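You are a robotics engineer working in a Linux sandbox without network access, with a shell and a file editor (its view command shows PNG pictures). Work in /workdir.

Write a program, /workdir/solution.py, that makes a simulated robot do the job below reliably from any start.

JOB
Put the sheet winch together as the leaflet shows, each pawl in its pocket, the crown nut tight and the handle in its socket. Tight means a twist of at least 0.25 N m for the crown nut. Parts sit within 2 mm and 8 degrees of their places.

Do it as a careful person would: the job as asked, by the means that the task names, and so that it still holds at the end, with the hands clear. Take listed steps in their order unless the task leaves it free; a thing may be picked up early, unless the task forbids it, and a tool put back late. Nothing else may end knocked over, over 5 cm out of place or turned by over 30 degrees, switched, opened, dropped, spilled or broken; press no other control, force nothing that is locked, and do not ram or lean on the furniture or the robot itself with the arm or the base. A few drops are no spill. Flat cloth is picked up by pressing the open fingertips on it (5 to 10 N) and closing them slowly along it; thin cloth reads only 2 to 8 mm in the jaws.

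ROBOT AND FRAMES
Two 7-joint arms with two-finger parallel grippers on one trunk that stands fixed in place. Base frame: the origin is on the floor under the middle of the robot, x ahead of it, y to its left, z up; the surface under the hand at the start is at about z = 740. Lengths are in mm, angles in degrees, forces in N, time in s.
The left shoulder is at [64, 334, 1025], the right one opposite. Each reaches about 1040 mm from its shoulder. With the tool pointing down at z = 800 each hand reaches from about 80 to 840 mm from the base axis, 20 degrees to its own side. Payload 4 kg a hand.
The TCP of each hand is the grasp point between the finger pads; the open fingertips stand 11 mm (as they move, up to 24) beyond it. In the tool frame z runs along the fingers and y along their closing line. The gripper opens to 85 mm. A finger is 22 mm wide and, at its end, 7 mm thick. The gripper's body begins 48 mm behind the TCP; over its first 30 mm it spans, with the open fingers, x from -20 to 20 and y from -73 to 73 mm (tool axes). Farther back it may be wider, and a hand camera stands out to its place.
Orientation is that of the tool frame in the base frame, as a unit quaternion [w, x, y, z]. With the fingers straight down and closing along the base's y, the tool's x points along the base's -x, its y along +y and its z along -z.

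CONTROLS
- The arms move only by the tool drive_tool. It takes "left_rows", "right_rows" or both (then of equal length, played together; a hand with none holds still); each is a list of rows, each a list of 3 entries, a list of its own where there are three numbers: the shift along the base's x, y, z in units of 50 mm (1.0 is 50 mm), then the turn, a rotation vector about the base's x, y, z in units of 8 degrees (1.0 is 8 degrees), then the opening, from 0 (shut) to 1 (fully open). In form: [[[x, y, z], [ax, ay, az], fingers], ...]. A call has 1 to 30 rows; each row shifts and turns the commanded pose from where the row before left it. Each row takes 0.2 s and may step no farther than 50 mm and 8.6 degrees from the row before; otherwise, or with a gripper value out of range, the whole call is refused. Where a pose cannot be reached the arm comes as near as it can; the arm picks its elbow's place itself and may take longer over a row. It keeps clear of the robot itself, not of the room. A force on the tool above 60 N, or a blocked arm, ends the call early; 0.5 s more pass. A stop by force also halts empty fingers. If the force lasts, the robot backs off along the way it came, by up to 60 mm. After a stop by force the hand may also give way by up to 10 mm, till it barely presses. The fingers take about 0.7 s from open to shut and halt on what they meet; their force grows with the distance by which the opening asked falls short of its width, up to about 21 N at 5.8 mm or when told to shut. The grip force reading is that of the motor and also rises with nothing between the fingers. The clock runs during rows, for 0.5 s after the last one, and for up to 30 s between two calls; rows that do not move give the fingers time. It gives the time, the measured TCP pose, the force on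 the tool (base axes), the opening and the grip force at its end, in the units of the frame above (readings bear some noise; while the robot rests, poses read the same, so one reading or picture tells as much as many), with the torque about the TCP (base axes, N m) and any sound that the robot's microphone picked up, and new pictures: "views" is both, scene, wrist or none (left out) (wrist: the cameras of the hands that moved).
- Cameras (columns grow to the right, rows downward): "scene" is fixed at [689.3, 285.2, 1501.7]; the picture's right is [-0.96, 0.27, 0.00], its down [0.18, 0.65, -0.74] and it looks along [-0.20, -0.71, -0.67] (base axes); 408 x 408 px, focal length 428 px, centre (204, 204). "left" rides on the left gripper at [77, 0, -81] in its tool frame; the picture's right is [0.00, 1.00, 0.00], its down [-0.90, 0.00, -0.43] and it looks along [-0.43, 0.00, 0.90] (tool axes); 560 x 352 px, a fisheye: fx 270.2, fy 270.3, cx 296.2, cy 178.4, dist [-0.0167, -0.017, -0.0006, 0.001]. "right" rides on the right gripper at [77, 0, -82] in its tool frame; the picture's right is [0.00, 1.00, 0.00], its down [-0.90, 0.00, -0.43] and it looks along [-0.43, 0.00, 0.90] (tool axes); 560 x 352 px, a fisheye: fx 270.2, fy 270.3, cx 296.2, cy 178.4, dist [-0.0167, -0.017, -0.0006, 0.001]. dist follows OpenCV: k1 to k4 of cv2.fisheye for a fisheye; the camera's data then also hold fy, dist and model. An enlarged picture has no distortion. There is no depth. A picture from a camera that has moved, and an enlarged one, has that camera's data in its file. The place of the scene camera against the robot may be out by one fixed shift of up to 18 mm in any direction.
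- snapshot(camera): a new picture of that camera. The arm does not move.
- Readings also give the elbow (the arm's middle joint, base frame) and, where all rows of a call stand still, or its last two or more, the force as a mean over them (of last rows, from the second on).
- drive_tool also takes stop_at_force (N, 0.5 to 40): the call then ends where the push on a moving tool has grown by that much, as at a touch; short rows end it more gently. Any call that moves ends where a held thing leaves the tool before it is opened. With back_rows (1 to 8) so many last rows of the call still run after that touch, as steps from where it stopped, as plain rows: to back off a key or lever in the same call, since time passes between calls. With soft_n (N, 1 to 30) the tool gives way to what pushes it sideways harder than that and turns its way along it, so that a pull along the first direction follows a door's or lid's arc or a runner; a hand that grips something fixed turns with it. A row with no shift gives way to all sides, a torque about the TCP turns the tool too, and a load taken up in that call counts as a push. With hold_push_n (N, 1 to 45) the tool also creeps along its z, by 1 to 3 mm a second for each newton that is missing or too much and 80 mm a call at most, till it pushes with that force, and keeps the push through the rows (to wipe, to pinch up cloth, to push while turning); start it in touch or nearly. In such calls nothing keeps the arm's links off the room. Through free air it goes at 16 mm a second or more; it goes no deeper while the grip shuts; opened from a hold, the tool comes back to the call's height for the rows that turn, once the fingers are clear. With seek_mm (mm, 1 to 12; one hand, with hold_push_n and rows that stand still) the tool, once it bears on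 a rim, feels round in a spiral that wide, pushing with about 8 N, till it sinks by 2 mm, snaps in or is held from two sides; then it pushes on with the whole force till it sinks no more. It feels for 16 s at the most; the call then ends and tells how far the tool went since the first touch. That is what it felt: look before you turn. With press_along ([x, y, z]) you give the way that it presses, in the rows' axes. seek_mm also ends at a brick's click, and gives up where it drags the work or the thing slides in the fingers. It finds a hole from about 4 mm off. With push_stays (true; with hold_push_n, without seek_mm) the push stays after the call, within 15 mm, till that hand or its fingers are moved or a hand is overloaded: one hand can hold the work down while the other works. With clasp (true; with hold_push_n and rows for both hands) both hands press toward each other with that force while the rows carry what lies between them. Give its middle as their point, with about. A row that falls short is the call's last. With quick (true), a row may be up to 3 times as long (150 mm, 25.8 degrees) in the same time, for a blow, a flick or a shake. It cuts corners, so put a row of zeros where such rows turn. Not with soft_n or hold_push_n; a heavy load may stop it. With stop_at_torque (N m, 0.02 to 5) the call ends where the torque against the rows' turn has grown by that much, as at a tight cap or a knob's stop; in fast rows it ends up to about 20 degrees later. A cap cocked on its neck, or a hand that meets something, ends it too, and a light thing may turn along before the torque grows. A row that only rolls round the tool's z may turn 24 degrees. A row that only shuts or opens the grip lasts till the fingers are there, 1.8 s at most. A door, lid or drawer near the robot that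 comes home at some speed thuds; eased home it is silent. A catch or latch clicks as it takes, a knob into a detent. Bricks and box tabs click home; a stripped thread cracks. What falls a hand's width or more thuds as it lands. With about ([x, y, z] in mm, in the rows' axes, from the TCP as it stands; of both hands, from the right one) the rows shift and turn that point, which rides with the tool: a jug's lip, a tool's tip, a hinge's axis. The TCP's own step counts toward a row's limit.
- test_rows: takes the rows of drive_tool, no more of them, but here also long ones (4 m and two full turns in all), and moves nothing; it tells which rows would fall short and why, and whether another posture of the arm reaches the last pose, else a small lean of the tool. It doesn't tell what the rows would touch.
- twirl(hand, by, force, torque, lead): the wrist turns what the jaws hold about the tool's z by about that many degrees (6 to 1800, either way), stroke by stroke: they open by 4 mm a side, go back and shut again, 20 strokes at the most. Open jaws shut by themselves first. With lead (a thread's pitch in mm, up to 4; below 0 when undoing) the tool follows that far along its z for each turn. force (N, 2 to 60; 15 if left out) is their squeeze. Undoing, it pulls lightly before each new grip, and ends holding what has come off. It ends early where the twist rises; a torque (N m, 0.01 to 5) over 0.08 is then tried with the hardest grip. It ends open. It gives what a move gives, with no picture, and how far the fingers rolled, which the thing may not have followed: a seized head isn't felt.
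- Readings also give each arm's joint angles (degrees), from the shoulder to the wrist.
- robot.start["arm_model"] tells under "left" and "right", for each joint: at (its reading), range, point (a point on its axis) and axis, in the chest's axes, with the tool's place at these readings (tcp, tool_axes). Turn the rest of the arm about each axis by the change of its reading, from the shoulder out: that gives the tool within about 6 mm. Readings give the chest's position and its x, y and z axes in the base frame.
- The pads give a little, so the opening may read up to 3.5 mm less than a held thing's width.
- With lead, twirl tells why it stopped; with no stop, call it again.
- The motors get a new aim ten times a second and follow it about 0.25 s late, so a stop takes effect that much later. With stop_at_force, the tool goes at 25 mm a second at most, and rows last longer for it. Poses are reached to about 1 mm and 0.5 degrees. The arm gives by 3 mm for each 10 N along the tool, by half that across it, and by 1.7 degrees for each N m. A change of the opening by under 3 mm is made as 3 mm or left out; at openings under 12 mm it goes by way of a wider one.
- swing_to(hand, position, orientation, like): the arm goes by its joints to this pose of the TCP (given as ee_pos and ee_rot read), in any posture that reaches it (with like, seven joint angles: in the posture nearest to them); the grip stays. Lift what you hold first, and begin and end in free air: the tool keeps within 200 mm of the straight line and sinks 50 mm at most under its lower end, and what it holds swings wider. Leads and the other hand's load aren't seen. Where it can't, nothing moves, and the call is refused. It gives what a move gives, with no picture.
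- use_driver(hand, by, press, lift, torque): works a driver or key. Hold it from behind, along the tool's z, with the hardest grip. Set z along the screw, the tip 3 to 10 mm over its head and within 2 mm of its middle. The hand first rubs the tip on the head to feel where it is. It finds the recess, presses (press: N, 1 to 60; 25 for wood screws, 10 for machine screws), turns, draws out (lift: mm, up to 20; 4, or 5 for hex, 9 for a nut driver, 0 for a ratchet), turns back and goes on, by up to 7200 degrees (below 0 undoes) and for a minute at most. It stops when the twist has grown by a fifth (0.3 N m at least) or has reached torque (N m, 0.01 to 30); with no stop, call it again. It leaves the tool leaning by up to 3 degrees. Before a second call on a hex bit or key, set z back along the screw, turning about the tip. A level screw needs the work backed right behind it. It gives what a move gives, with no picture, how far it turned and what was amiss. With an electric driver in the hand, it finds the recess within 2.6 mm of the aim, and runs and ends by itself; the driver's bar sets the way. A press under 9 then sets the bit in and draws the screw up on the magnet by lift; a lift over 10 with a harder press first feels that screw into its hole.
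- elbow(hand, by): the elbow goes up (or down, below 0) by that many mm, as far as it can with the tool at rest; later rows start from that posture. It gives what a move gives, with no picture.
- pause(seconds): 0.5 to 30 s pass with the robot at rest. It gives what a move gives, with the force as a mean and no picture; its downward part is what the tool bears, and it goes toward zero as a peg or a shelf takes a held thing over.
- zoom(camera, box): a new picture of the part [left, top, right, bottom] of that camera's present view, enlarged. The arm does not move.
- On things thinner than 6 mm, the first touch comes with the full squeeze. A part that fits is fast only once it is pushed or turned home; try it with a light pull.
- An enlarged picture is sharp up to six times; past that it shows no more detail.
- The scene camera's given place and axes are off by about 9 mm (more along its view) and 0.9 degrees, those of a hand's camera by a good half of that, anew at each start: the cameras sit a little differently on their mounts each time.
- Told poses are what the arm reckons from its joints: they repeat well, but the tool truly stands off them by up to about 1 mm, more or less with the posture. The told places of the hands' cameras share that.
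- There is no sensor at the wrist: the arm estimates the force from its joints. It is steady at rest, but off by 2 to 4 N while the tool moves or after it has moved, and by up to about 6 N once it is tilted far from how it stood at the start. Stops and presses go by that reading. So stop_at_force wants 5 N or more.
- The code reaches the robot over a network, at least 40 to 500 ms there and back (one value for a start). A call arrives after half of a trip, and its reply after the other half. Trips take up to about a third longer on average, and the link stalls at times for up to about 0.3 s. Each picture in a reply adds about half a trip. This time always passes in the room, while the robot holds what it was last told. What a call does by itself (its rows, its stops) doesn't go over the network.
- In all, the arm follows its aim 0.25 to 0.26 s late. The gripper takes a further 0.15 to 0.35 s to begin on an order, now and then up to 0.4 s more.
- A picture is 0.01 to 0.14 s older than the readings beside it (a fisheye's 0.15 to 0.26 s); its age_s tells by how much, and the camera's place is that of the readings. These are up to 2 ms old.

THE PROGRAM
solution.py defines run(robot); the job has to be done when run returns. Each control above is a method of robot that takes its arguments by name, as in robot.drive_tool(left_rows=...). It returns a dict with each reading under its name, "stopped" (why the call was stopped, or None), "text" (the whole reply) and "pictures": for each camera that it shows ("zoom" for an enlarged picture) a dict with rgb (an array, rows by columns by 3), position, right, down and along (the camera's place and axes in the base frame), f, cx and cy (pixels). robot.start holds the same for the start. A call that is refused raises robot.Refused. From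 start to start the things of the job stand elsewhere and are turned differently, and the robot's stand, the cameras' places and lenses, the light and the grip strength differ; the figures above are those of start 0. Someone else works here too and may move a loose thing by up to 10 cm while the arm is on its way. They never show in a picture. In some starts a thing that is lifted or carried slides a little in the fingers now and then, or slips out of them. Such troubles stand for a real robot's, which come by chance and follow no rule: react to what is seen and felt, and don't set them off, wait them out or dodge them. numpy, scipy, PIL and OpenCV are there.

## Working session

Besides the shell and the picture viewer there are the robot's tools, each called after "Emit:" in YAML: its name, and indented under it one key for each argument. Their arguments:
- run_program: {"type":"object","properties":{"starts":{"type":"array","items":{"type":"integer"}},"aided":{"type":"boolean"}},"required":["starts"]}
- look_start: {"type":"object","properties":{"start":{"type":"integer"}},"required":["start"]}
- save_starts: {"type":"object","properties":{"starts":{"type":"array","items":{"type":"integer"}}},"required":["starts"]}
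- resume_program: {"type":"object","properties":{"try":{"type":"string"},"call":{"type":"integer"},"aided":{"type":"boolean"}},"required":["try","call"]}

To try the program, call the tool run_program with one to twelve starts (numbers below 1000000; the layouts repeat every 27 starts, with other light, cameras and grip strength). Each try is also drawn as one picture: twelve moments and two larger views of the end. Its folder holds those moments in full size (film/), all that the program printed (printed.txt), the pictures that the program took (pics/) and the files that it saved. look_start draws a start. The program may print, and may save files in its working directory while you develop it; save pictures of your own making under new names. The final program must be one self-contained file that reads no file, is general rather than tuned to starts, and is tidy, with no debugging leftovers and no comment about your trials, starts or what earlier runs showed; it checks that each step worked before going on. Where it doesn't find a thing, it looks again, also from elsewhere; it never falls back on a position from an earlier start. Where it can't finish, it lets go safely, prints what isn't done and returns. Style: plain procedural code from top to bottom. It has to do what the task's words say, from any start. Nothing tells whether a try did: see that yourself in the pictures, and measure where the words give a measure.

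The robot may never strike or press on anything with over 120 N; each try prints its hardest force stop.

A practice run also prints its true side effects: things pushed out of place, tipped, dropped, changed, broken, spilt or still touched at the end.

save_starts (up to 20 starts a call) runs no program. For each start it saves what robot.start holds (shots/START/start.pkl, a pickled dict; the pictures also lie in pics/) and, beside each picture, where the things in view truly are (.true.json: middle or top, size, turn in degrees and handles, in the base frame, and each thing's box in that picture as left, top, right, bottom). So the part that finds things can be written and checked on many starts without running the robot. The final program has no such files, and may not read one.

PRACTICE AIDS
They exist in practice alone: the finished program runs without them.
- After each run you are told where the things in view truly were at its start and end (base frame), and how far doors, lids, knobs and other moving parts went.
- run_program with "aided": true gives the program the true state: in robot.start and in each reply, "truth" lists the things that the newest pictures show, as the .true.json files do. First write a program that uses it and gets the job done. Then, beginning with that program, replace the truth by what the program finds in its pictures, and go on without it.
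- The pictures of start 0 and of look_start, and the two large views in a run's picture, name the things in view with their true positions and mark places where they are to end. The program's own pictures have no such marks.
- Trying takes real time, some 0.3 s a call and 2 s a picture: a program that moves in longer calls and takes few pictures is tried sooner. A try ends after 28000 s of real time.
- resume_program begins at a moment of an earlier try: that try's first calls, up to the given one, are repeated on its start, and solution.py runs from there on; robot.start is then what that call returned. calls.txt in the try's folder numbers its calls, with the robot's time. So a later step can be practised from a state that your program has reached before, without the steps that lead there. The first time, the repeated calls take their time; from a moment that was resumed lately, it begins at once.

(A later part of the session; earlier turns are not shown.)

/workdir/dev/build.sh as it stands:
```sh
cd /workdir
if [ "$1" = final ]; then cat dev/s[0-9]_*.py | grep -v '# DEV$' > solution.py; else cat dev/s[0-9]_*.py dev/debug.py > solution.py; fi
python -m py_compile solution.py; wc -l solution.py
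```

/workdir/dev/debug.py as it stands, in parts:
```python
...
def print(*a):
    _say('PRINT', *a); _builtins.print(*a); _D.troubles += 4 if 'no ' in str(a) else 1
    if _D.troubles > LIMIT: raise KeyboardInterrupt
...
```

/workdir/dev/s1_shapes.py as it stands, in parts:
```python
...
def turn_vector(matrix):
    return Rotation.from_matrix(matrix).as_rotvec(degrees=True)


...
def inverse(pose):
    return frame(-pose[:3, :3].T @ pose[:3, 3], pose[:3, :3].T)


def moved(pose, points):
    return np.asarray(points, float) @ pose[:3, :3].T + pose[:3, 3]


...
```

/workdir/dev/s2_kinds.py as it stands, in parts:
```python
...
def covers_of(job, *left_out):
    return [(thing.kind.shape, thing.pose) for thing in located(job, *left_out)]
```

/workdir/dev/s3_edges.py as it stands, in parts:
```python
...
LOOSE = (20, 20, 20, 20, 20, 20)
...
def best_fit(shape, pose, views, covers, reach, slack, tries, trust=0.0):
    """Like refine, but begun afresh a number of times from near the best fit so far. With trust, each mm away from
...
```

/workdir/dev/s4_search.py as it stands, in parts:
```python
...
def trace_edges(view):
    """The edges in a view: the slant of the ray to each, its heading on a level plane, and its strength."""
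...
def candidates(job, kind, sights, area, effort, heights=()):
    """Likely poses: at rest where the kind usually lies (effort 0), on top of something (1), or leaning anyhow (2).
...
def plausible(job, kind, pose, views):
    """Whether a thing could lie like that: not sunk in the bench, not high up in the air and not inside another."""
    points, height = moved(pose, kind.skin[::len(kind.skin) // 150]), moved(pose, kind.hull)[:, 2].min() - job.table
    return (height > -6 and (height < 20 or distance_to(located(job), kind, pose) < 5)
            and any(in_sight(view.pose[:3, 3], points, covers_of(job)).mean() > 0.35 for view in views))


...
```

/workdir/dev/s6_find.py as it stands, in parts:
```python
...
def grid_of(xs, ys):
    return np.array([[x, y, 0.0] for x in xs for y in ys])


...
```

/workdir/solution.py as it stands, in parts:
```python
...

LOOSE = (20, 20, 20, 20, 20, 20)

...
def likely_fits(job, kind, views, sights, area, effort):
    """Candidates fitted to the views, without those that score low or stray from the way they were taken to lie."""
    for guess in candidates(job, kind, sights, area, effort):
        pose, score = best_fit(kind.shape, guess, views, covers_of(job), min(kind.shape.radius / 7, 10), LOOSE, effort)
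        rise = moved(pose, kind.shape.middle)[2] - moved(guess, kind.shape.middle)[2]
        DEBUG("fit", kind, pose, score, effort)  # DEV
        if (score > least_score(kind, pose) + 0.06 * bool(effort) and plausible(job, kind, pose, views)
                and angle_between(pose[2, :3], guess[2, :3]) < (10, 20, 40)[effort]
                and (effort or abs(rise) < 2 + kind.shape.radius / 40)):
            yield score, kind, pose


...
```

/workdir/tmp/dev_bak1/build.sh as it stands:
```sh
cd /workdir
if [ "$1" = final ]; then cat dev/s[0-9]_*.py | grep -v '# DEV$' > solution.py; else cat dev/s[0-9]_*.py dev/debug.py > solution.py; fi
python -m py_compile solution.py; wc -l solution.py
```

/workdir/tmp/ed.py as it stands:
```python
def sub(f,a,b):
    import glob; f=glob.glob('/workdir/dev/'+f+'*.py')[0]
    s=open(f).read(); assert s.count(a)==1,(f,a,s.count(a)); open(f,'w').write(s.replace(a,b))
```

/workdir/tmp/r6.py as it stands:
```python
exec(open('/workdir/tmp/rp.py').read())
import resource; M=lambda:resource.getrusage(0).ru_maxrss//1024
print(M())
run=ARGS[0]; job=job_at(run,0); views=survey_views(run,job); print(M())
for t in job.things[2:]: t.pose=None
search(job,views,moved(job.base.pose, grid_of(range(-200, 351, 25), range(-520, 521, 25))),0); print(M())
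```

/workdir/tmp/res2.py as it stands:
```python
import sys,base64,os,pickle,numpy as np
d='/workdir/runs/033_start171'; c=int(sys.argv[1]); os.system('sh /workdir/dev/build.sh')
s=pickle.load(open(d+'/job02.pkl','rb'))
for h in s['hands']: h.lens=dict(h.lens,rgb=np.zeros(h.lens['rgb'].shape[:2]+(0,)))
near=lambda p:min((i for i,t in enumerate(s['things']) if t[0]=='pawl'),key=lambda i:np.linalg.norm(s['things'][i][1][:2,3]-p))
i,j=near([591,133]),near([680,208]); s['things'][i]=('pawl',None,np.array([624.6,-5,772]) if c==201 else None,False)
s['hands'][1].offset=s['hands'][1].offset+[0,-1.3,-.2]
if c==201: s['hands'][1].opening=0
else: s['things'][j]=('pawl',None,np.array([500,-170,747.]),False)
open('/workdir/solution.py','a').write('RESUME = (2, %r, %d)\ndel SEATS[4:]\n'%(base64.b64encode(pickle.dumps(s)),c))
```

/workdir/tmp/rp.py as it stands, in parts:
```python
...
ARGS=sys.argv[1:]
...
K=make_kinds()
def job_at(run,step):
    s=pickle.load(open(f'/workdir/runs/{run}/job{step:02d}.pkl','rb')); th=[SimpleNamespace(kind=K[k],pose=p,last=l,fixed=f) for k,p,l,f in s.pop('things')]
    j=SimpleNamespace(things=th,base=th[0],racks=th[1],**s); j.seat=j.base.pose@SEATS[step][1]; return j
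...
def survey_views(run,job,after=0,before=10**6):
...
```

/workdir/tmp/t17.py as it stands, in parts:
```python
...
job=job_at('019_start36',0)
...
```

```bash
cd /workdir && export OMP_NUM_THREADS=1 && grep -h 'leaflet' runs/027_start10[47]/log.txt | cut -c1-120; cat > tmp/r13.py <<'EOF'
exec(open('/workdir/tmp/rp.py').read()); seen={}
for f in sorted(glob.glob('/workdir/runs/0[23]*/job00.pkl')):
    run=f.split('/')[-2]; job=job_at(run,0); p=job.things[2].pose; sc=[l.split()[-2] for l in open(f'/workdir/runs/{run}/log.txt') if 'found leaflet' in l]
    seen.setdefault(int(run.split('start')[1])%27,[]).append('none' if p is None else '%d,%d:%s'%(*(inverse(job.base.pose)@p)[:2,3],sc[0]))
print(seen)
EOF
python tmp/r13.py; python - <<'EOF'
import cv2,numpy as np
cv2.imwrite('/workdir/tmp/m.png',np.hstack([cv2.imread('/workdir/runs/027_start%d/film.png'%s)[600:,120:520] for s in (104,107)]))
EOF
```

```text
1471 c537 t1177 found leaflet [1002.4  -44.1  873.8] up [-0.  0.  1.] 0.85 0
{4: ['264,42:0.84', '264,43:0.67'], 1: ['257,61:0.61', '257,61:0.62', '256,61:0.6'], 2: ['181,3:0.57', '182,3:0.58'], 3: ['244,51:0.61', '245,52:0.55', '244,51:0.72'], 10: ['227,54:0.66', '227,54:0.7'], 11: ['249,8:0.88', '250,9:0.72'], 12: ['250,-35:0.71', '248,-35:0.76'], 18: ['230,48:0.72', '231,49:0.59'], 7: ['233,60:0.6'], 19: ['232,53:0.67'], 15: ['213,128:0.61'], 16: ['268,-3:0.58'], 17: ['258,-145:0.37'], 20: ['254,-94:0.69', '255,-93:0.63'], 21: ['238,13:0.53'], 13: ['262,-87:0.83'], 22: ['253,-64:0.67'], 23: ['none'], 24: ['224,-85:0.83'], 25: ['217,59:0.57'], 26: ['none'], 9: ['258,-39:0.39', '258,-39:0.5']}
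```

View /workdir/tmp/m.png

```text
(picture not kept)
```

```bash
cd /workdir && export OMP_NUM_THREADS=1 && cat > tmp/r14.py <<'EOF'
exec(open('/workdir/tmp/rp.py').read())
for run in ARGS:
    job=job_at(run,0); views=survey_views(run,job); k=K['leaflet']
    for t in job.things[2:]: t.pose=None
    area=moved(job.base.pose, grid_of(range(-200, 351, 25), range(-520, 521, 25))); sights=[(v,trace_edges(v)) for v in views]; I=inverse(job.base.pose); print(run,len(views))
    for g in candidates(job,k,sights,area,0)[:6]:
        p,s=best_fit(k.shape,g,views,covers_of(job),10,LOOSE,0); q,s2=best_fit(k.shape,g,views,covers_of(job),10,(30,30,1,.3,.3,5),6)
        print((I@g)[:3,3],'->',(I@p)[:3,3],turn_vector((I@p)[:3,:3]),round(s,2),'|',(I@q)[:3,3],turn_vector((I@q)[:3,:3]),round(s2,2),plausible(job,k,q,views))
EOF
python tmp/r14.py 027_start104 > tmp/o1.txt 2>&1 & python tmp/r14.py 027_start107 > tmp/o2.txt 2>&1; wait; cat tmp/o1.txt tmp/o2.txt
```

```text
027_start104 8
[259.3 -10.   -0. ] -> [257.6 -11.9  -0.2] [ 1.4  4.6 -1.2] 0.38 | [254.6  -9.8   2. ] [ 0.2 -0.4 -0.6] 0.81 True
[271.4 418.5  -0. ] -> [271.4 418.1   9.4] [3.6 1.6 5.8] 0.04 | [268.1 411.9  -0.3] [ 0.1 -0.   7.6] 0.04 True
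[ 246.9 -426.7   -0. ] -> [ 244.7 -428.5   10.9] [-0.1  0.4  0. ] 0.04 | [ 239.4 -427.5    0.9] [ 0.1 -0.2 -0.4] 0.06 True
[ -95.1 -292.6   -0. ] -> [ -92.9 -291.2   15.8] [-3.3  0.7  0.5] 0.13 | [ -94.2 -291.1    5.2] [-0.6  0.3  0.3] 0.13 True
[-116.9  289.4    0. ] -> [-114.7  285.6    3.2] [ 1.8  0.6 -0.2] 0.16 | [-115.7  285.    -3.5] [ 0.3 -0.   0.1] 0.17 True
[-110.9  131.4    0. ] -> [-113.1  132.7   11.4] [-0.2  2.5  0.5] 0.16 | [-114.   133.8    1.7] [-0.3  1.1  0.5] 0.13 True
027_start107 8
[248.2  -1.6   0. ] -> [246.1  -1.9  -0.1] [1.2 1.5 3.6] 0.43 | [245.5  -2.2   2.5] [0.1 0.1 3.3] 0.64 True
[212.6 416.4  -0. ] -> [212.5 416.6 -11.9] [ 0.2 -0.1  3.5] 0.03 | [205.  405.5   0.6] [1.6 0.  6.8] 0.03 True
[-115.8  287.5   -0. ] -> [-113.6  288.8    4.2] [ 1.7  0.  -0.1] 0.1 | [-113.7  286.5    1.3] [ 0.7 -0.   0. ] 0.08 True
[ -94.3 -288.5    0. ] -> [ -94.8 -282.7   -8. ] [-0.6 -0.7 -0.5] 0.04 | [ -95.2 -285.    -1. ] [-0.2  0.7  0.1] 0.07 True
[ 202.4 -401.3    0. ] -> [ 204.8 -403.1   18. ] [ -4.9  -0.7 -14.8] 0.02 | [ 209.4 -408.9    2.7] [-0.5  0.  -9.3] 0.01 True
[ 291.  -418.1    0. ] -> [ 297.3 -421.3    5. ] [ -0.4   1.4 -10.2] 0.01 | [ 298.2 -421.6    2.1] [ -0.1   0.2 -10.1] 0.01 True
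```

```bash
cd /workdir && export OMP_NUM_THREADS=1 && cat > tmp/e.py <<'EOF'
exec(open('/workdir/tmp/ed.py').read())
sub('s4','''    for guess in candidates(job, kind, sights, area, effort):
        pose, score = best_fit(kind.shape, guess, views, covers_of(job), min(kind.shape.radius / 7, 10), LOOSE, effort)
''','''    slack, tries = (LEVEL, 6) if kind.name == "leaflet" else (LOOSE, effort)
    for guess in candidates(job, kind, sights, area, effort):
        pose, score = best_fit(kind.shape, guess, views, covers_of(job), min(kind.shape.radius / 7, 10), slack, tries)
''')
sub('s3','LOOSE = (20, 20, 20, 20, 20, 20)','LOOSE, LEVEL = (20, 20, 20, 20, 20, 20), (30, 30, 1, 0.3, 0.3, 5)')
EOF
python tmp/e.py; (for r in 027_start104 033_start198; do python tmp/r6.py $r; done > tmp/o1.txt 2>&1 & for r in 027_start107 022_start98; do python tmp/r6.py $r; done > tmp/o2.txt 2>&1; wait); grep -h 'leaflet\|Error' tmp/o1.txt tmp/o2.txt; grep -c found tmp/o1.txt tmp/o2.txt; sh dev/build.sh final; grep -n '.\{121,\}' solution.py; python tmp/lint.py | grep -v shadows; sed -i 's/\\ndel SEATS\[4:\]//' tmp/res2.py; cat >> tmp/res2.py <<'EOF'
open('/workdir/solution.py','a').write('''_DEBUG = DEBUG
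def DEBUG(what, *a):
    if what == "step" and a[2] != "pawl": raise KeyboardInterrupt
    return _DEBUG(what, *a)
''')
EOF
grep 'c384' runs/033_start171/log.txt | grep pawl | cut -c1-100; sed -i 's/\[500,-170,747.\]/[518,-180,747.]/' tmp/res2.py; python tmp/res2.py 384
```

```text
  10 c0 t0 found leaflet [1000.7  -42.6  876. ] up [0. 0. 1.] 0.81 0
  10 c0 t0 found leaflet [1005.2  -68.7  875.4] up [-0.  0.  1.] 0.53 0
  10 c0 t0 found leaflet [991.4 -26.2 873.7] up [0. 0. 1.] 0.64 0
  10 c0 t0 found leaflet [1005.9  -67.   874.6] up [0. 0. 1.] 0.76 0
tmp/o1.txt:36
tmp/o2.txt:36
1882 solution.py
unused globals {'run'}
1063 c384 t812 review pawl [ 518.1 -180.   747.5] up [0. 0. 1.] 0.43 0
1081 c384 t812 plan pawl right cost 4.44 w 23.0 lean 0 0 hold [ 4.   0.  24.2] at [ 516.  -176.6  77
1965 solution.py
```

Emit:
resume_program:
  try: "033_start171"
  call: 384

```text
start 171: the program ran to its end; ended at 1909 s after 466 calls; force stops 0; side effects: none; picture: runs/035_start171/film.png
truly, at the start (base frame, mm): pawl middle [543.0, -92.0, 747.0], turned 109.0 degrees; pawl middle [591.0, 133.0, 747.0], turned -58.0 degrees; pawl middle [683.0, 208.0, 747.0], turned -70.0 degrees; pawl middle [672.0, 141.0, 747.0], turned 140.0 degrees; winch spindle middle [770.0, -180.0, 796.0], turned -90.0 degrees; thrust washer middle [763.0, 332.0, 759.0], turned -87.0 degrees; roller bearing middle [854.0, -20.0, 751.0], turned -144.0 degrees; bearing spacer middle [616.0, 304.0, 745.0], turned -58.0 degrees; roller bearing middle [540.0, 248.0, 751.0], turned -160.0 degrees; winch drum middle [939.0, 284.0, 768.0], turned 54.0 degrees; wide-bore jaw middle [524.0, -18.0, 748.0], turned -111.0 degrees; stripper ring middle [559.0, -260.0, 745.0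], turned -144.0 degrees; crown jaw middle [672.0, -148.0, 747.0], turned -69.0 degrees; nylon washer middle [766.0, 245.0, 759.0], turned -90.0 degrees; feeder arm middle [727.0, -26.0, 755.0], turned 22.0 degrees; winch handle middle [765.0, -373.0, 758.0], turned 51.0 degrees
truly, at the end (base frame, mm): pawl middle [675.0, -53.0, 776.0], turned -45.0 degrees; pawl middle [627.0, -55.0, 776.0], turned 45.0 degrees; pawl middle [627.0, -7.0, 776.0], turned 136.0 degrees; pawl middle [673.0, -6.0, 776.0], turned 45.0 degrees; winch spindle middle [521.0, -154.0, 788.0], turned 82.0 degrees; thrust washer middle [763.0, 332.0, 759.0], turned -87.0 degrees; roller bearing middle [854.0, -20.0, 751.0], turned -144.0 degrees; bearing spacer middle [616.0, 304.0, 745.0], turned -58.0 degrees; roller bearing middle [540.0, 248.0, 751.0], turned -160.0 degrees; winch drum middle [645.0, 145.0, 768.0], turned 114.0 degrees; wide-bore jaw middle [520.0, 120.0, 748.0], turned 139.0 degrees; stripper ring middle [559.0, -260.0, 745.0], turned -144.0 degrees; crown jaw middle [672.0, -148.0, 747.0], turned -69.0 degrees; nylon washer middle [766.0, 245.0, 759.0], turned -90.0 degrees; feeder arm middle [543.0, 369.0, 745.0], turned 121.0 degrees; winch handle middle [660.0, -193.0, 754.0], turned 154.0 degrees
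Trying again: no pawl was found
gave up (dev limit)
```

```bash
cd /workdir && grep -v 'review [^p]\|call drive_tool stopped in row.*force on\|call elbow\|swing_to\|first touch' runs/035_start171/log.txt | cut -c6-150 | awk 'NR<=62' | grep -v lowered
```

```text
c384 t0 STEP 2 pawl 118
c393 t822 found pawl [ 519.5 -104.8  747.5] up [-0.  0.  1.] 0.33 0
c393 t822 plan pawl right cost 4.45 w 23.0 lean 0 0 hold [ 4.   0.  24.2] at [ 519.5 -100.8  771.8] to [624.6  -5.  767.9] [0. 0. 1.]
c396 t856 v001 pick pawl 0.48 [ 1.3 -0.1 -0.3] [-0.2 -0.1  2. ]
c398 t863 grip 22.8 23.0 [ 0.3 -0.9  0.1]
c402 t871 v002 held pawl 0.6 [ 0.5  1.6 -1.7] [-1.  -0.1 -0.4]
c404 t871 align [-0.   0.1 -0. ] 0.46
c408 t881 v003 seat pawl 0.0 [0. 0. 0.] [0. 0. 0.]
c417 t898 align [1.1 0.5 0.7] 0.43
c417 t898 align [1.2 1.  0.9] 0.45
c417 t898 align [ 1.1  0.5 -0.3] 0.64
c417 t898 v004 seat pawl 0.36 [0.3 0.1 0.1] [0.6 0.7 0.6]
c417 t898 STEP 3 pawl 443
c494 t986 align [0.9 0.6 0.5] 0.45
c494 t986 align [1.  0.8 0.2] 0.46
c494 t986 align [ 1.   0.6 -0.3] 0.63
c494 t986 v005 seat pawl 0.02 [0.4 0.3 0.4] [-0.4  0.6 -0. ]
c494 t986 v006 post pawl 0.19 [ 6.  -7.4  5.5] [8.1 4.2 3.9]
c494 t986 ASIDE handle right cost 16.26 w 11.0 lean 29 68 hold [  2.9 -26.5  21.1] at [ 739.2 -360.6  780.1] to [ 688.2 -245.   821.6] [-0.5  0.1
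c497 t1007 v007 pick handle 0.48 [ 1.7 -0.4 -0.1] [ 0.3 -0.   0.2]
c499 t1014 grip 10.8 11.0 [0.8 0.1 0.3]
c504 t1027 v008 held handle 0.45 [-0.7 -0.1  1.4] [-0.1  0.2 -0. ]
c518 t1051 found handle [ 657.7 -191.3  754.1] up [-0.   1.   0.1] 0.43 0
c527 t1091 ASIDE drum left cost 10.0 w 58.0 lean 30 29 hold [-7.5  0.  18.6] at [934.9 285.4 788. ] to [642.7 146.4 739.9] [ 0. -0.  1.]
c532 t1131 v009 pick drum 0.55 [-0.4 -0.1  0.1] [ 0.2  0.3 -0.1]
c534 t1138 grip 57.5 58.0 [ 1.1  1.  -0.1]
c538 t1147 v010 held drum 0.7 [-0.7  0.8 -0.2] [ 0.2  0.1 -0. ]
c559 t1205 ASIDE spindle right cost 8.05 w 20.0 lean 8 10 hold [ 6.5  0.  47.3] at [ 766.5 -178.8  843.1] to [ 518.9 -154.1  739.9] [ 0. -0.  1.]
c565 t1248 v011 pick spindle 0.64 [ 1.6 -1.   0. ] [ 0.4 -0.2 -2.1]
c567 t1255 grip 19.6 20.0 [-0.1  0.3  0.6]
c572 t1268 v012 held spindle 0.54 [-1.  -0.3  0.4] [-0.4  0.9  0.1]
c594 t1327 ASIDE feeder arm left cost 14.16 w 46.0 lean 0 0 hold [16.   0.  22.4] at [515.8 110.6 767.3] to [529.4 363.8 748.3] [-0.4 -0.   0.9]
c599 t1368 v013 pick feeder arm 0.69 [-0.1 -0.3  0. ] [ 0.  -0.1  0.3]
c601 t1375 grip 46.1 46.0 [0.3 0.2 0.9]
c607 t1387 v014 held feeder arm 0.64 [-0.1  0.3 -0.4] [ 0.4  0.4 -0.3]
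c628 t1452 PRINT Trying again: no pawl was found
c641 t1503 align [0.6 0.2 0.8] 0.41
c641 t1503 align [1.  1.2 0.8] 0.42
c641 t1503 align [ 0.8  0.4 -0.5] 0.62
c641 t1503 v015 seat pawl 0.3 [ 0.5 -0.  -6.8] [-0.3  1.9  0.3]
c641 t1503 v016 post pawl 0.2 [-2.1  0.5  1.5] [ -0.6 -37.4  -3.5]
c716 t1596 found pawl [562.4 -22.2 744.6] up [ 1.  -0.1  0.3] 0.25 1
c716 t1596 ASIDE wide-bore jaw right cost 9.96 w 52.0 lean 0 0 hold [ 0.   0.  18.8] at [519.7 -16.2 765.2] to [517.8 120.9 739.9] [ 0. -0.  1.]
c722 t1640 v017 pick wide-bore jaw 0.52 [ 0.6 -2.   0.6] [ 0.   0.1 -0.3]
c724 t1647 grip 51.2 52.0 [ 0.2 -0.2  0. ]
c729 t1658 v018 held wide-bore jaw 0.43 [-0.4  0.1  0.8] [-0.4  0.4  0.6]
c745 t1689 review pawl [563.4 -22.  744.5] up [ 1.  -0.2 -0. ] 0.49 0
c758 t1715 review pawl [562.5 -22.4 744.7] up [ 1.  -0.2 -0. ] 0.29 0
c758 t1715 NO PLAN pawl True
c758 t1715 ASIDE pawl left cost 15.75 w 23.0 lean 1 61 hold [-7.   0.  21.2] at [555.5 -21.9 765.9] to [514.7 -79.  743. ] [ 0.4 -0.2  0.9]
c764 t1734 v019 pick pawl 0.55 [ 1.   0.3 -0.1] [ 0.  -0.  -2.4]
c766 t1741 grip 22.8 23.0 [ 0.  -0.1  0.2]
c771 t1755 v020 held pawl 0.44 [ 0.3  0.7 -0.5] [-0.1  0.3 -0.4]
c787 t1791 review pawl [516.1 -75.9 740.1] up [ 0.4 -0.2  0.9] 0.09 0
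c787 t1791 found pawl [512.7 -82.1 747.2] up [0. 0. 1.] 0.41 0
c796 t1805 review pawl [512.7 -81.9 747.3] up [0. 0. 1.] 0.44 0
c796 t1805 NO PLAN pawl True
c796 t1805 ASIDE pawl right cost 8.02 w 23.0 lean 0 0 hold [ 0.   0.  21.2] at [512.7 -81.9 768.6] to [517.8  -3.9 739.9] [ 0. -0.  1.]
c800 t1816 v021 pick pawl 0.59 [ 0.  -0.1 -0.1] [-0.  -0.   0.1]
c802 t1823 grip 22.8 23.0 [ 0.3 -0.2  0.6]
c806 t1830 v022 held pawl 0.54 [-0.4  0.5  0.5] [-0.1 -0.1  0.1]
```

```bash
cd /workdir && sh dev/build.sh final && python tmp/lint.py | grep -v shadows; grep -n '.\{121,\}' solution.py; wc -l solution.py; cp solution.py tmp/final_v3.py; ls runs | tail -8; sed -n 1,60p solution.py
```

```text
1882 solution.py
unused globals {'run'}
1882 solution.py
032_start168
032_start171
032_start174
032_start177
033_start171
033_start198
034_start171
035_start171
"""Put the sheet winch together.

The base and the parts are found by fitting their shapes to the edges in the cameras' pictures. Each part, in the
leaflet's order, is then looked at from close by, gripped, measured in the fingers, lowered into its place and seen
to sit. The crown nut is run down until its twist rises, and the handle is pressed home. A part that has been moved or
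has slipped is looked for again. Lengths are in mm and angles in degrees; poses are 4 x 4 matrices in the base frame.
"""
import itertools
from contextlib import suppress
from functools import lru_cache
from types import SimpleNamespace

import cv2
import numpy as np
from numpy.lib.stride_tricks import sliding_window_view
from scipy.linalg import null_space
from scipy.optimize import least_squares
from scipy.sparse import csr_matrix
from scipy.spatial import ConvexHull, cKDTree
from scipy.spatial.transform import Rotation

X, Y, Z = np.eye(3)


# ---------------------------------------------------------------- poses

def unit(v):
    return v / np.maximum(np.linalg.norm(v, axis=-1, keepdims=True), 1e-12)


def turn(vector):
    """Rotation matrix of a rotation vector in degrees."""
    return Rotation.from_rotvec(vector, degrees=True).as_matrix()


def turn_vector(matrix):
    return Rotation.from_matrix(matrix).as_rotvec(degrees=True)


def turn_between(a, b):
    """Rotation vector of the shortest turn from direction a to direction b."""
    axis = np.cross(a, b)
    return unit(axis + 1e-9 * X) * np.degrees(np.arctan2(size(axis), np.dot(a, b)))


def angle_between(a, b):
    return np.degrees(np.arccos(np.clip(np.sum(unit(a) * unit(b), axis=-1), -1, 1)))


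def bearing(v):
    return np.degrees(np.arctan2(v[..., 1], v[..., 0]))


def frame(place=(0, 0, 0), axes=np.eye(3)):
    """A pose as a 4 x 4 matrix, or an array of them."""
    pose = np.zeros(np.broadcast_shapes(np.shape(place)[:-1], np.shape(axes)[:-2]) + (4, 4))
    pose[..., :3, :3], pose[..., :3, 3], pose[..., 3, 3] = axes, place, 1
    return pose
```

Emit:
run_program:
  starts: [180,183,185,187,193,225]

```text
start 180: the program ran to its end; ended at 966 s after 426 calls; force stops 0; side effects: none; picture: runs/036_start180/film.png
truly, at the start (base frame, mm): pawl middle [719.0, -131.0, 747.0], turned 174.0 degrees; pawl middle [601.0, -316.0, 747.0], turned -173.0 degrees; pawl middle [596.0, -211.0, 747.0], turned -138.0 degrees; pawl middle [693.0, -359.0, 747.0], turned -132.0 degrees; winch spindle middle [523.0, -707.0, 796.0], turned -135.0 degrees; thrust washer middle [877.0, -339.0, 759.0], turned -135.0 degrees; roller bearing middle [740.0, -559.0, 751.0], turned -154.0 degrees; bearing spacer middle [939.0, -238.0, 745.0], turned -47.0 degrees; roller bearing middle [320.0, -456.0, 751.0], turned 119.0 degrees; winch drum middle [752.0, -262.0, 768.0], turned -144.0 degrees; wide-bore jaw middle [391.0, -539.0, 748.0], turned 45.0 degrees; stripper ring middle [205.0, -725.0, 745.0], turned 33.0 degrees; crown jaw middle [433.0, -647.0, 747.0], turned -71.0 degrees; nylon washer middle [817.0, -398.0, 759.0], turned -127.0 degrees; feeder arm middle [654.0, -466.0, 745.0], turned -104.0 degrees; winch handle middle [622.0, -634.0, 781.0], turned 66.0 degrees
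truly, at the end (base frame, mm): pawl middle [512.0, -516.0, 776.0], turned -180.0 degrees; pawl middle [545.0, -549.0, 776.0], turned -89.0 degrees; pawl middle [544.0, -483.0, 776.0], turned 90.0 degrees; pawl middle [579.0, -516.0, 776.0], turned -1.0 degrees; winch spindle middle [545.0, -516.0, 860.0], turned -46.0 degrees; thrust washer middle [545.0, -516.0, 783.0], turned 148.0 degrees; roller bearing middle [545.0, -516.0, 796.0], turned 7.0 degrees; bearing spacer middle [544.0, -516.0, 812.0], turned -125.0 degrees; roller bearing middle [544.0, -516.0, 828.0], turned 15.0 degrees; winch drum middle [544.0, -516.0, 802.0], turned -176.0 degrees; wide-bore jaw middle [545.0, -516.0, 839.0], turned 129.0 degrees; crown jaw middle [545.0, -516.0, 854.0], turned -87.0 degrees; nylon washer middle [544.0, -516.0, 863.0], turned -58.0 degrees; feeder arm middle [536.0, -508.0, 857.0], turned -137.0 degrees; winch handle middle [490.0, -571.0, 936.0], turned -135.0 degrees; crown nut middle [545.0, -516.0, 880.0], turned 166.0 degrees
Trying again: the roller bearing was not gripped
The winch is together.

start 183: the program ran to its end; ended at 1900 s after 766 calls; force stops 0; side effects: none; picture: runs/036_start183/film.png
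truly, at the start (base frame, mm): pawl middle [737.0, -99.0, 747.0], turned 105.0 degrees; pawl middle [563.0, -239.0, 747.0], turned 91.0 degrees; pawl middle [651.0, 100.0, 747.0], turned -170.0 degrees; pawl middle [470.0, 31.0, 747.0], turned 4.0 degrees; winch spindle middle [770.0, -280.0, 796.0], turned -90.0 degrees; thrust washer middle [760.0, 230.0, 759.0], turned -90.0 degrees; roller bearing middle [651.0, -238.0, 751.0], turned -35.0 degrees; bearing spacer middle [504.0, 164.0, 745.0], turned -131.0 degrees; roller bearing middle [850.0, 154.0, 751.0], turned -29.0 degrees; winch drum middle [615.0, 203.0, 768.0], turned 28.0 degrees; wide-bore jaw middle [763.0, -179.0, 748.0], turned 129.0 degrees; stripper ring middle [502.0, -370.0, 745.0], turned -78.0 degrees; crown jaw middle [506.0, -55.0, 747.0], turned -87.0 degrees; nylon washer middle [760.0, 148.0, 759.0], turned -91.0 degrees; feeder arm middle [622.0, 13.0, 745.0], turned 106.0 degrees; winch handle middle [744.0, -363.0, 800.0], turned 180.0 degrees
truly, at the end (base frame, mm): pawl middle [674.0, -106.0, 776.0], turned 45.0 degrees; pawl middle [626.0, -155.0, 776.0], turned -135.0 degrees; pawl middle [674.0, -153.0, 776.0], turned -45.0 degrees; winch spindle middle [650.0, -130.0, 860.0], turned -116.0 degrees; thrust washer middle [650.0, -130.0, 783.0], turned 0.0 degrees; roller bearing middle [650.0, -131.0, 796.0], turned -1.0 degrees; bearing spacer middle [650.0, -130.0, 812.0], turned -156.0 degrees; roller bearing middle [650.0, -130.0, 828.0], turned 29.0 degrees; winch drum middle [650.0, -130.0, 802.0], turned 136.0 degrees; wide-bore jaw middle [650.0, -130.0, 839.0], turned 100.0 degrees; stripper ring middle [649.0, -130.0, 841.0], turned -141.0 degrees; crown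 jaw middle [650.0, -130.0, 854.0], turned -100.0 degrees; nylon washer middle [650.0, -130.0, 863.0], turned 168.0 degrees; feeder arm middle [638.0, -130.0, 857.0], turned -91.0 degrees; winch handle middle [652.0, -208.0, 936.0], turned -88.0 degrees; crown nut middle [650.0, -130.0, 880.0], turned -125.0 degrees
Trying again: the pawl slipped out of the fingers
Trying again: the pawl was not gripped
Trying again: the nylon washer was not gripped
Trying again: the nylon washer was not gripped
Trying again: the nylon washer was not gripped
Trying again: the nylon washer slipped out of the fingers
Trying again: the crown nut slipped out of the fingers
The winch is together.

start 185: the program ran to its end; ended at 1395 s after 576 calls; force stops 0; side effects: none; picture: runs/036_start185/film.png
truly, at the start (base frame, mm): pawl middle [619.0, 111.0, 747.0], turned -17.0 degrees; pawl middle [739.0, -44.0, 747.0], turned 28.0 degrees; pawl middle [608.0, -137.0, 747.0], turned -79.0 degrees; pawl middle [494.0, 120.0, 747.0], turned -179.0 degrees; winch spindle middle [770.0, -180.0, 796.0], turned -90.0 degrees; thrust washer middle [760.0, 330.0, 759.0], turned -90.0 degrees; roller bearing middle [703.0, 90.0, 751.0], turned -154.0 degrees; bearing spacer middle [810.0, 68.0, 745.0], turned -42.0 degrees; roller bearing middle [514.0, -29.0, 751.0], turned 52.0 degrees; winch drum middle [580.0, 319.0, 768.0], turned 109.0 degrees; wide-bore jaw middle [487.0, -160.0, 748.0], turned 22.0 degrees; stripper ring middle [505.0, -278.0, 745.0], turned -144.0 degrees; crown jaw middle [672.0, -262.0, 747.0], turned -63.0 degrees; nylon washer middle [760.0, 245.0, 759.0], turned -90.0 degrees; feeder arm middle [898.0, 245.0, 745.0], turned -24.0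 degrees; winch handle middle [838.0, -67.0, 781.0], turned -80.0 degrees
truly, at the end (base frame, mm): pawl middle [674.0, -6.0, 776.0], turned 45.0 degrees; pawl middle [674.0, -54.0, 776.0], turned -45.0 degrees; pawl middle [626.0, -7.0, 776.0], turned 135.0 degrees; winch spindle middle [650.0, -30.0, 860.0], turned -120.0 degrees; thrust washer middle [650.0, -30.0, 783.0], turned -137.0 degrees; roller bearing middle [650.0, -30.0, 796.0], turned -21.0 degrees; bearing spacer middle [650.0, -30.0, 812.0], turned 42.0 degrees; roller bearing middle [650.0, -30.0, 828.0], turned -104.0 degrees; winch drum middle [651.0, -29.0, 802.0], turned -94.0 degrees; wide-bore jaw middle [650.0, -31.0, 839.0], turned -18.0 degrees; stripper ring middle [650.0, -30.0, 841.0], turned 157.0 degrees; crown jaw middle [650.0, -30.0, 854.0], turned 54.0 degrees; nylon washer middle [650.0, -30.0, 863.0], turned -117.0 degrees; feeder arm middle [638.0, -30.0, 857.0], turned -90.0 degrees; winch handle middle [651.0, -108.0, 936.0], turned -90.0 degrees; crown nut middle [650.0, -30.0, 880.0], turned 48.0 degrees
Trying again: the spindle slipped out of the fingers
Trying again: the handle slipped out of the fingers
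The winch is together.

start 187: the program ran to its end; ended at 1432 s after 640 calls; force stops 0; side effects: none; picture: runs/036_start187/film.png
truly, at the start (base frame, mm): pawl middle [548.0, 132.0, 747.0], turned -42.0 degrees; pawl middle [662.0, 132.0, 747.0], turned 83.0 degrees; pawl middle [701.0, 367.0, 747.0], turned 58.0 degrees; pawl middle [489.0, 233.0, 747.0], turned -9.0 degrees; winch spindle middle [770.0, -180.0, 796.0], turned -90.0 degrees; thrust washer middle [765.0, 329.0, 759.0], turned -92.0 degrees; roller bearing middle [592.0, 66.0, 751.0], turned 25.0 degrees; bearing spacer middle [476.0, 56.0, 745.0], turned -93.0 degrees; roller bearing middle [845.0, 413.0, 751.0], turned 130.0 degrees; winch drum middle [627.0, 257.0, 768.0], turned -109.0 degrees; wide-bore jaw middle [503.0, -83.0, 748.0], turned -68.0 degrees; stripper ring middle [581.0, -367.0, 745.0], turned -88.0 degrees; crown jaw middle [647.0, -171.0, 747.0], turned 12.0 degrees; nylon washer middle [760.0, 245.0, 759.0], turned -90.0 degrees; feeder arm middle [604.0, 404.0, 745.0], turned 17.0 degrees; winch handle middle [710.0, -250.0, 796.0], turned -1.0 degrees
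truly, at the end (base frame, mm): pawl middle [673.0, -6.0, 776.0], turned 46.0 degrees; pawl middle [627.0, -54.0, 776.0], turned 45.0 degrees; pawl middle [626.0, -7.0, 776.0], turned 135.0 degrees; pawl middle [674.0, -54.0, 776.0], turned -45.0 degrees; winch spindle middle [650.0, -30.0, 860.0], turned -49.0 degrees; thrust washer middle [650.0, -30.0, 783.0], turned -135.0 degrees; roller bearing middle [650.0, -30.0, 796.0], turned 15.0 degrees; bearing spacer middle [650.0, -29.0, 812.0], turned -119.0 degrees; roller bearing middle [650.0, -30.0, 828.0], turned 75.0 degrees; winch drum middle [650.0, -30.0, 802.0], turned -89.0 degrees; wide-bore jaw middle [650.0, -29.0, 839.0], turned 24.0 degrees; stripper ring middle [650.0, -30.0, 841.0], turned -26.0 degrees; crown jaw middle [650.0, -30.0, 854.0], turned 130.0 degrees; nylon washer middle [650.0, -30.0, 863.0], turned -107.0 degrees; feeder arm middle [638.0, -30.0, 857.0], turned -90.0 degrees; winch handle middle [652.0, -107.0, 937.0], turned -89.0 degrees
Trying again: the pawl slipped out of the fingers
Trying again: the pawl was not gripped
Trying again: the handle sits badly in the fingers
The winch is together.

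start 193: the program ran to its end; ended at 1183 s after 439 calls; force stops 0; side effects: none; picture: runs/036_start193/film.png
truly, at the start (base frame, mm): pawl middle [621.0, 203.0, 747.0], turned 111.0 degrees; pawl middle [526.0, 74.0, 747.0], turned 86.0 degrees; pawl middle [665.0, 184.0, 747.0], turned -162.0 degrees; pawl middle [574.0, 232.0, 747.0], turned -142.0 degrees; winch spindle middle [770.0, -230.0, 796.0], turned -90.0 degrees; thrust washer middle [763.0, 283.0, 759.0], turned -93.0 degrees; roller bearing middle [657.0, -178.0, 751.0], turned 114.0 degrees; bearing spacer middle [890.0, 326.0, 745.0], turned -164.0 degrees; roller bearing middle [918.0, 219.0, 751.0], turned 123.0 degrees; winch drum middle [620.0, 330.0, 768.0], turned -60.0 degrees; wide-bore jaw middle [836.0, -77.0, 748.0], turned -8.0 degrees; stripper ring middle [501.0, -183.0, 745.0], turned -158.0 degrees; crown jaw middle [535.0, -396.0, 747.0], turned -174.0 degrees; nylon washer middle [760.0, 195.0, 759.0], turned -90.0 degrees; feeder arm middle [612.0, 51.0, 745.0], turned -177.0 degrees; winch handle middle [586.0, -336.0, 781.0], turned 126.0 degrees
truly, at the end (base frame, mm): pawl middle [626.0, -57.0, 776.0], turned 134.0 degrees; pawl middle [674.0, -56.0, 776.0], turned 45.0 degrees; pawl middle [674.0, -104.0, 776.0], turned -45.0 degrees; pawl middle [627.0, -104.0, 776.0], turned -135.0 degrees; winch spindle middle [650.0, -80.0, 860.0], turned -38.0 degrees; thrust washer middle [650.0, -80.0, 783.0], turned 145.0 degrees; roller bearing middle [650.0, -80.0, 796.0], turned 120.0 degrees; bearing spacer middle [650.0, -80.0, 812.0], turned -100.0 degrees; roller bearing middle [650.0, -80.0, 828.0], turned 44.0 degrees; winch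 drum middle [650.0, -80.0, 802.0], turned -50.0 degrees; wide-bore jaw middle [650.0, -80.0, 839.0], turned 37.0 degrees; stripper ring middle [650.0, -80.0, 841.0], turned -119.0 degrees; crown jaw middle [650.0, -80.0, 854.0], turned -171.0 degrees; nylon washer middle [650.0, -80.0, 863.0], turned -115.0 degrees; feeder arm middle [638.0, -80.0, 857.0], turned -90.0 degrees; winch handle middle [650.0, -158.0, 937.0], turned -90.0 degrees
The winch is together.

start 225: the program ran to its end; ended at 1606 s after 751 calls; force stops 0; side effects: none; picture: runs/036_start225/film.png
truly, at the start (base frame, mm): pawl middle [543.0, -92.0, 747.0], turned 109.0 degrees; pawl middle [591.0, 133.0, 747.0], turned -58.0 degrees; pawl middle [683.0, 209.0, 747.0], turned -70.0 degrees; pawl middle [672.0, 141.0, 747.0], turned 140.0 degrees; winch spindle middle [770.0, -180.0, 796.0], turned -90.0 degrees; thrust washer middle [763.0, 332.0, 759.0], turned -87.0 degrees; roller bearing middle [854.0, -20.0, 751.0], turned -144.0 degrees; bearing spacer middle [616.0, 304.0, 745.0], turned -58.0 degrees; roller bearing middle [540.0, 248.0, 751.0], turned -160.0 degrees; winch drum middle [939.0, 284.0, 768.0], turned 54.0 degrees; wide-bore jaw middle [524.0, -18.0, 748.0], turned -111.0 degrees; stripper ring middle [559.0, -260.0, 745.0], turned -144.0 degrees; crown jaw middle [672.0, -148.0, 747.0], turned -69.0 degrees; nylon washer middle [766.0, 245.0, 759.0], turned -90.0 degrees; feeder arm middle [727.0, -26.0, 755.0], turned 22.0 degrees; winch handle middle [765.0, -372.0, 758.0], turned 51.0 degrees
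truly, at the end (base frame, mm): pawl middle [673.0, -6.0, 776.0], turned 46.0 degrees; pawl middle [674.0, -54.0, 776.0], turned -45.0 degrees; pawl middle [626.0, -7.0, 776.0], turned 136.0 degrees; pawl middle [626.0, -54.0, 776.0], turned -135.0 degrees; winch spindle middle [650.0, -30.0, 860.0], turned -60.0 degrees; thrust washer middle [650.0, -30.0, 783.0], turned 135.0 degrees; roller bearing middle [650.0, -30.0, 796.0], turned -66.0 degrees; bearing spacer middle [650.0, -30.0, 812.0], turned 180.0 degrees; roller bearing middle [650.0, -30.0, 828.0], turned 112.0 degrees; winch drum middle [651.0, -29.0, 802.0], turned -18.0 degrees; wide-bore jaw middle [650.0, -30.0, 839.0], turned -173.0 degrees; stripper ring middle [650.0, -30.0, 841.0], turned -146.0 degrees; crown jaw middle [650.0, -30.0, 854.0], turned -111.0 degrees; nylon washer middle [650.0, -30.0, 863.0], turned -106.0 degrees; feeder arm middle [638.0, -30.0, 857.0], turned -90.0 degrees; winch handle middle [651.0, -108.0, 936.0], turned -89.0 degrees
Trying again: the pawl slipped out of the fingers
Trying again: the pawl slipped out of the fingers
Trying again: the pawl slipped out of the fingers
Trying again: the pawl was not gripped
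The winch is together.
```

```bash
cd /workdir && cmp solution.py tmp/final_v3.py && echo same && ls runs | tail -7 && for s in 180 183 185 187 193 225; do echo "== $s"; grep -n -i twirl runs/036_start$s/calls.txt | cut -c1-260; done
```

```text
same
035_start171
036_start180
036_start183
036_start185
036_start187
036_start193
036_start225
== 180
397:397 823.9 s twirl
398:398 886.0 s twirl
399:399 908.7 s twirl
== 183
722:722 1733.1 s twirl
723:723 1786.0 s twirl
724:724 1808.5 s twirl
== 185
502:502 1145.6 s twirl
503:503 1216.5 s twirl
== 187
577:577 1165.9 s twirl
578:578 1227.8 s twirl
579:579 1299.5 s twirl
580:580 1312.3 s twirl
== 193
408:408 877.6 s twirl
409:409 940.5 s twirl
410:410 1009.3 s twirl
411:411 1077.5 s twirl
412:412 1124.0 s twirl
== 225
706:706 1429.6 s twirl
707:707 1492.1 s twirl
708:708 1505.4 s twirl
```

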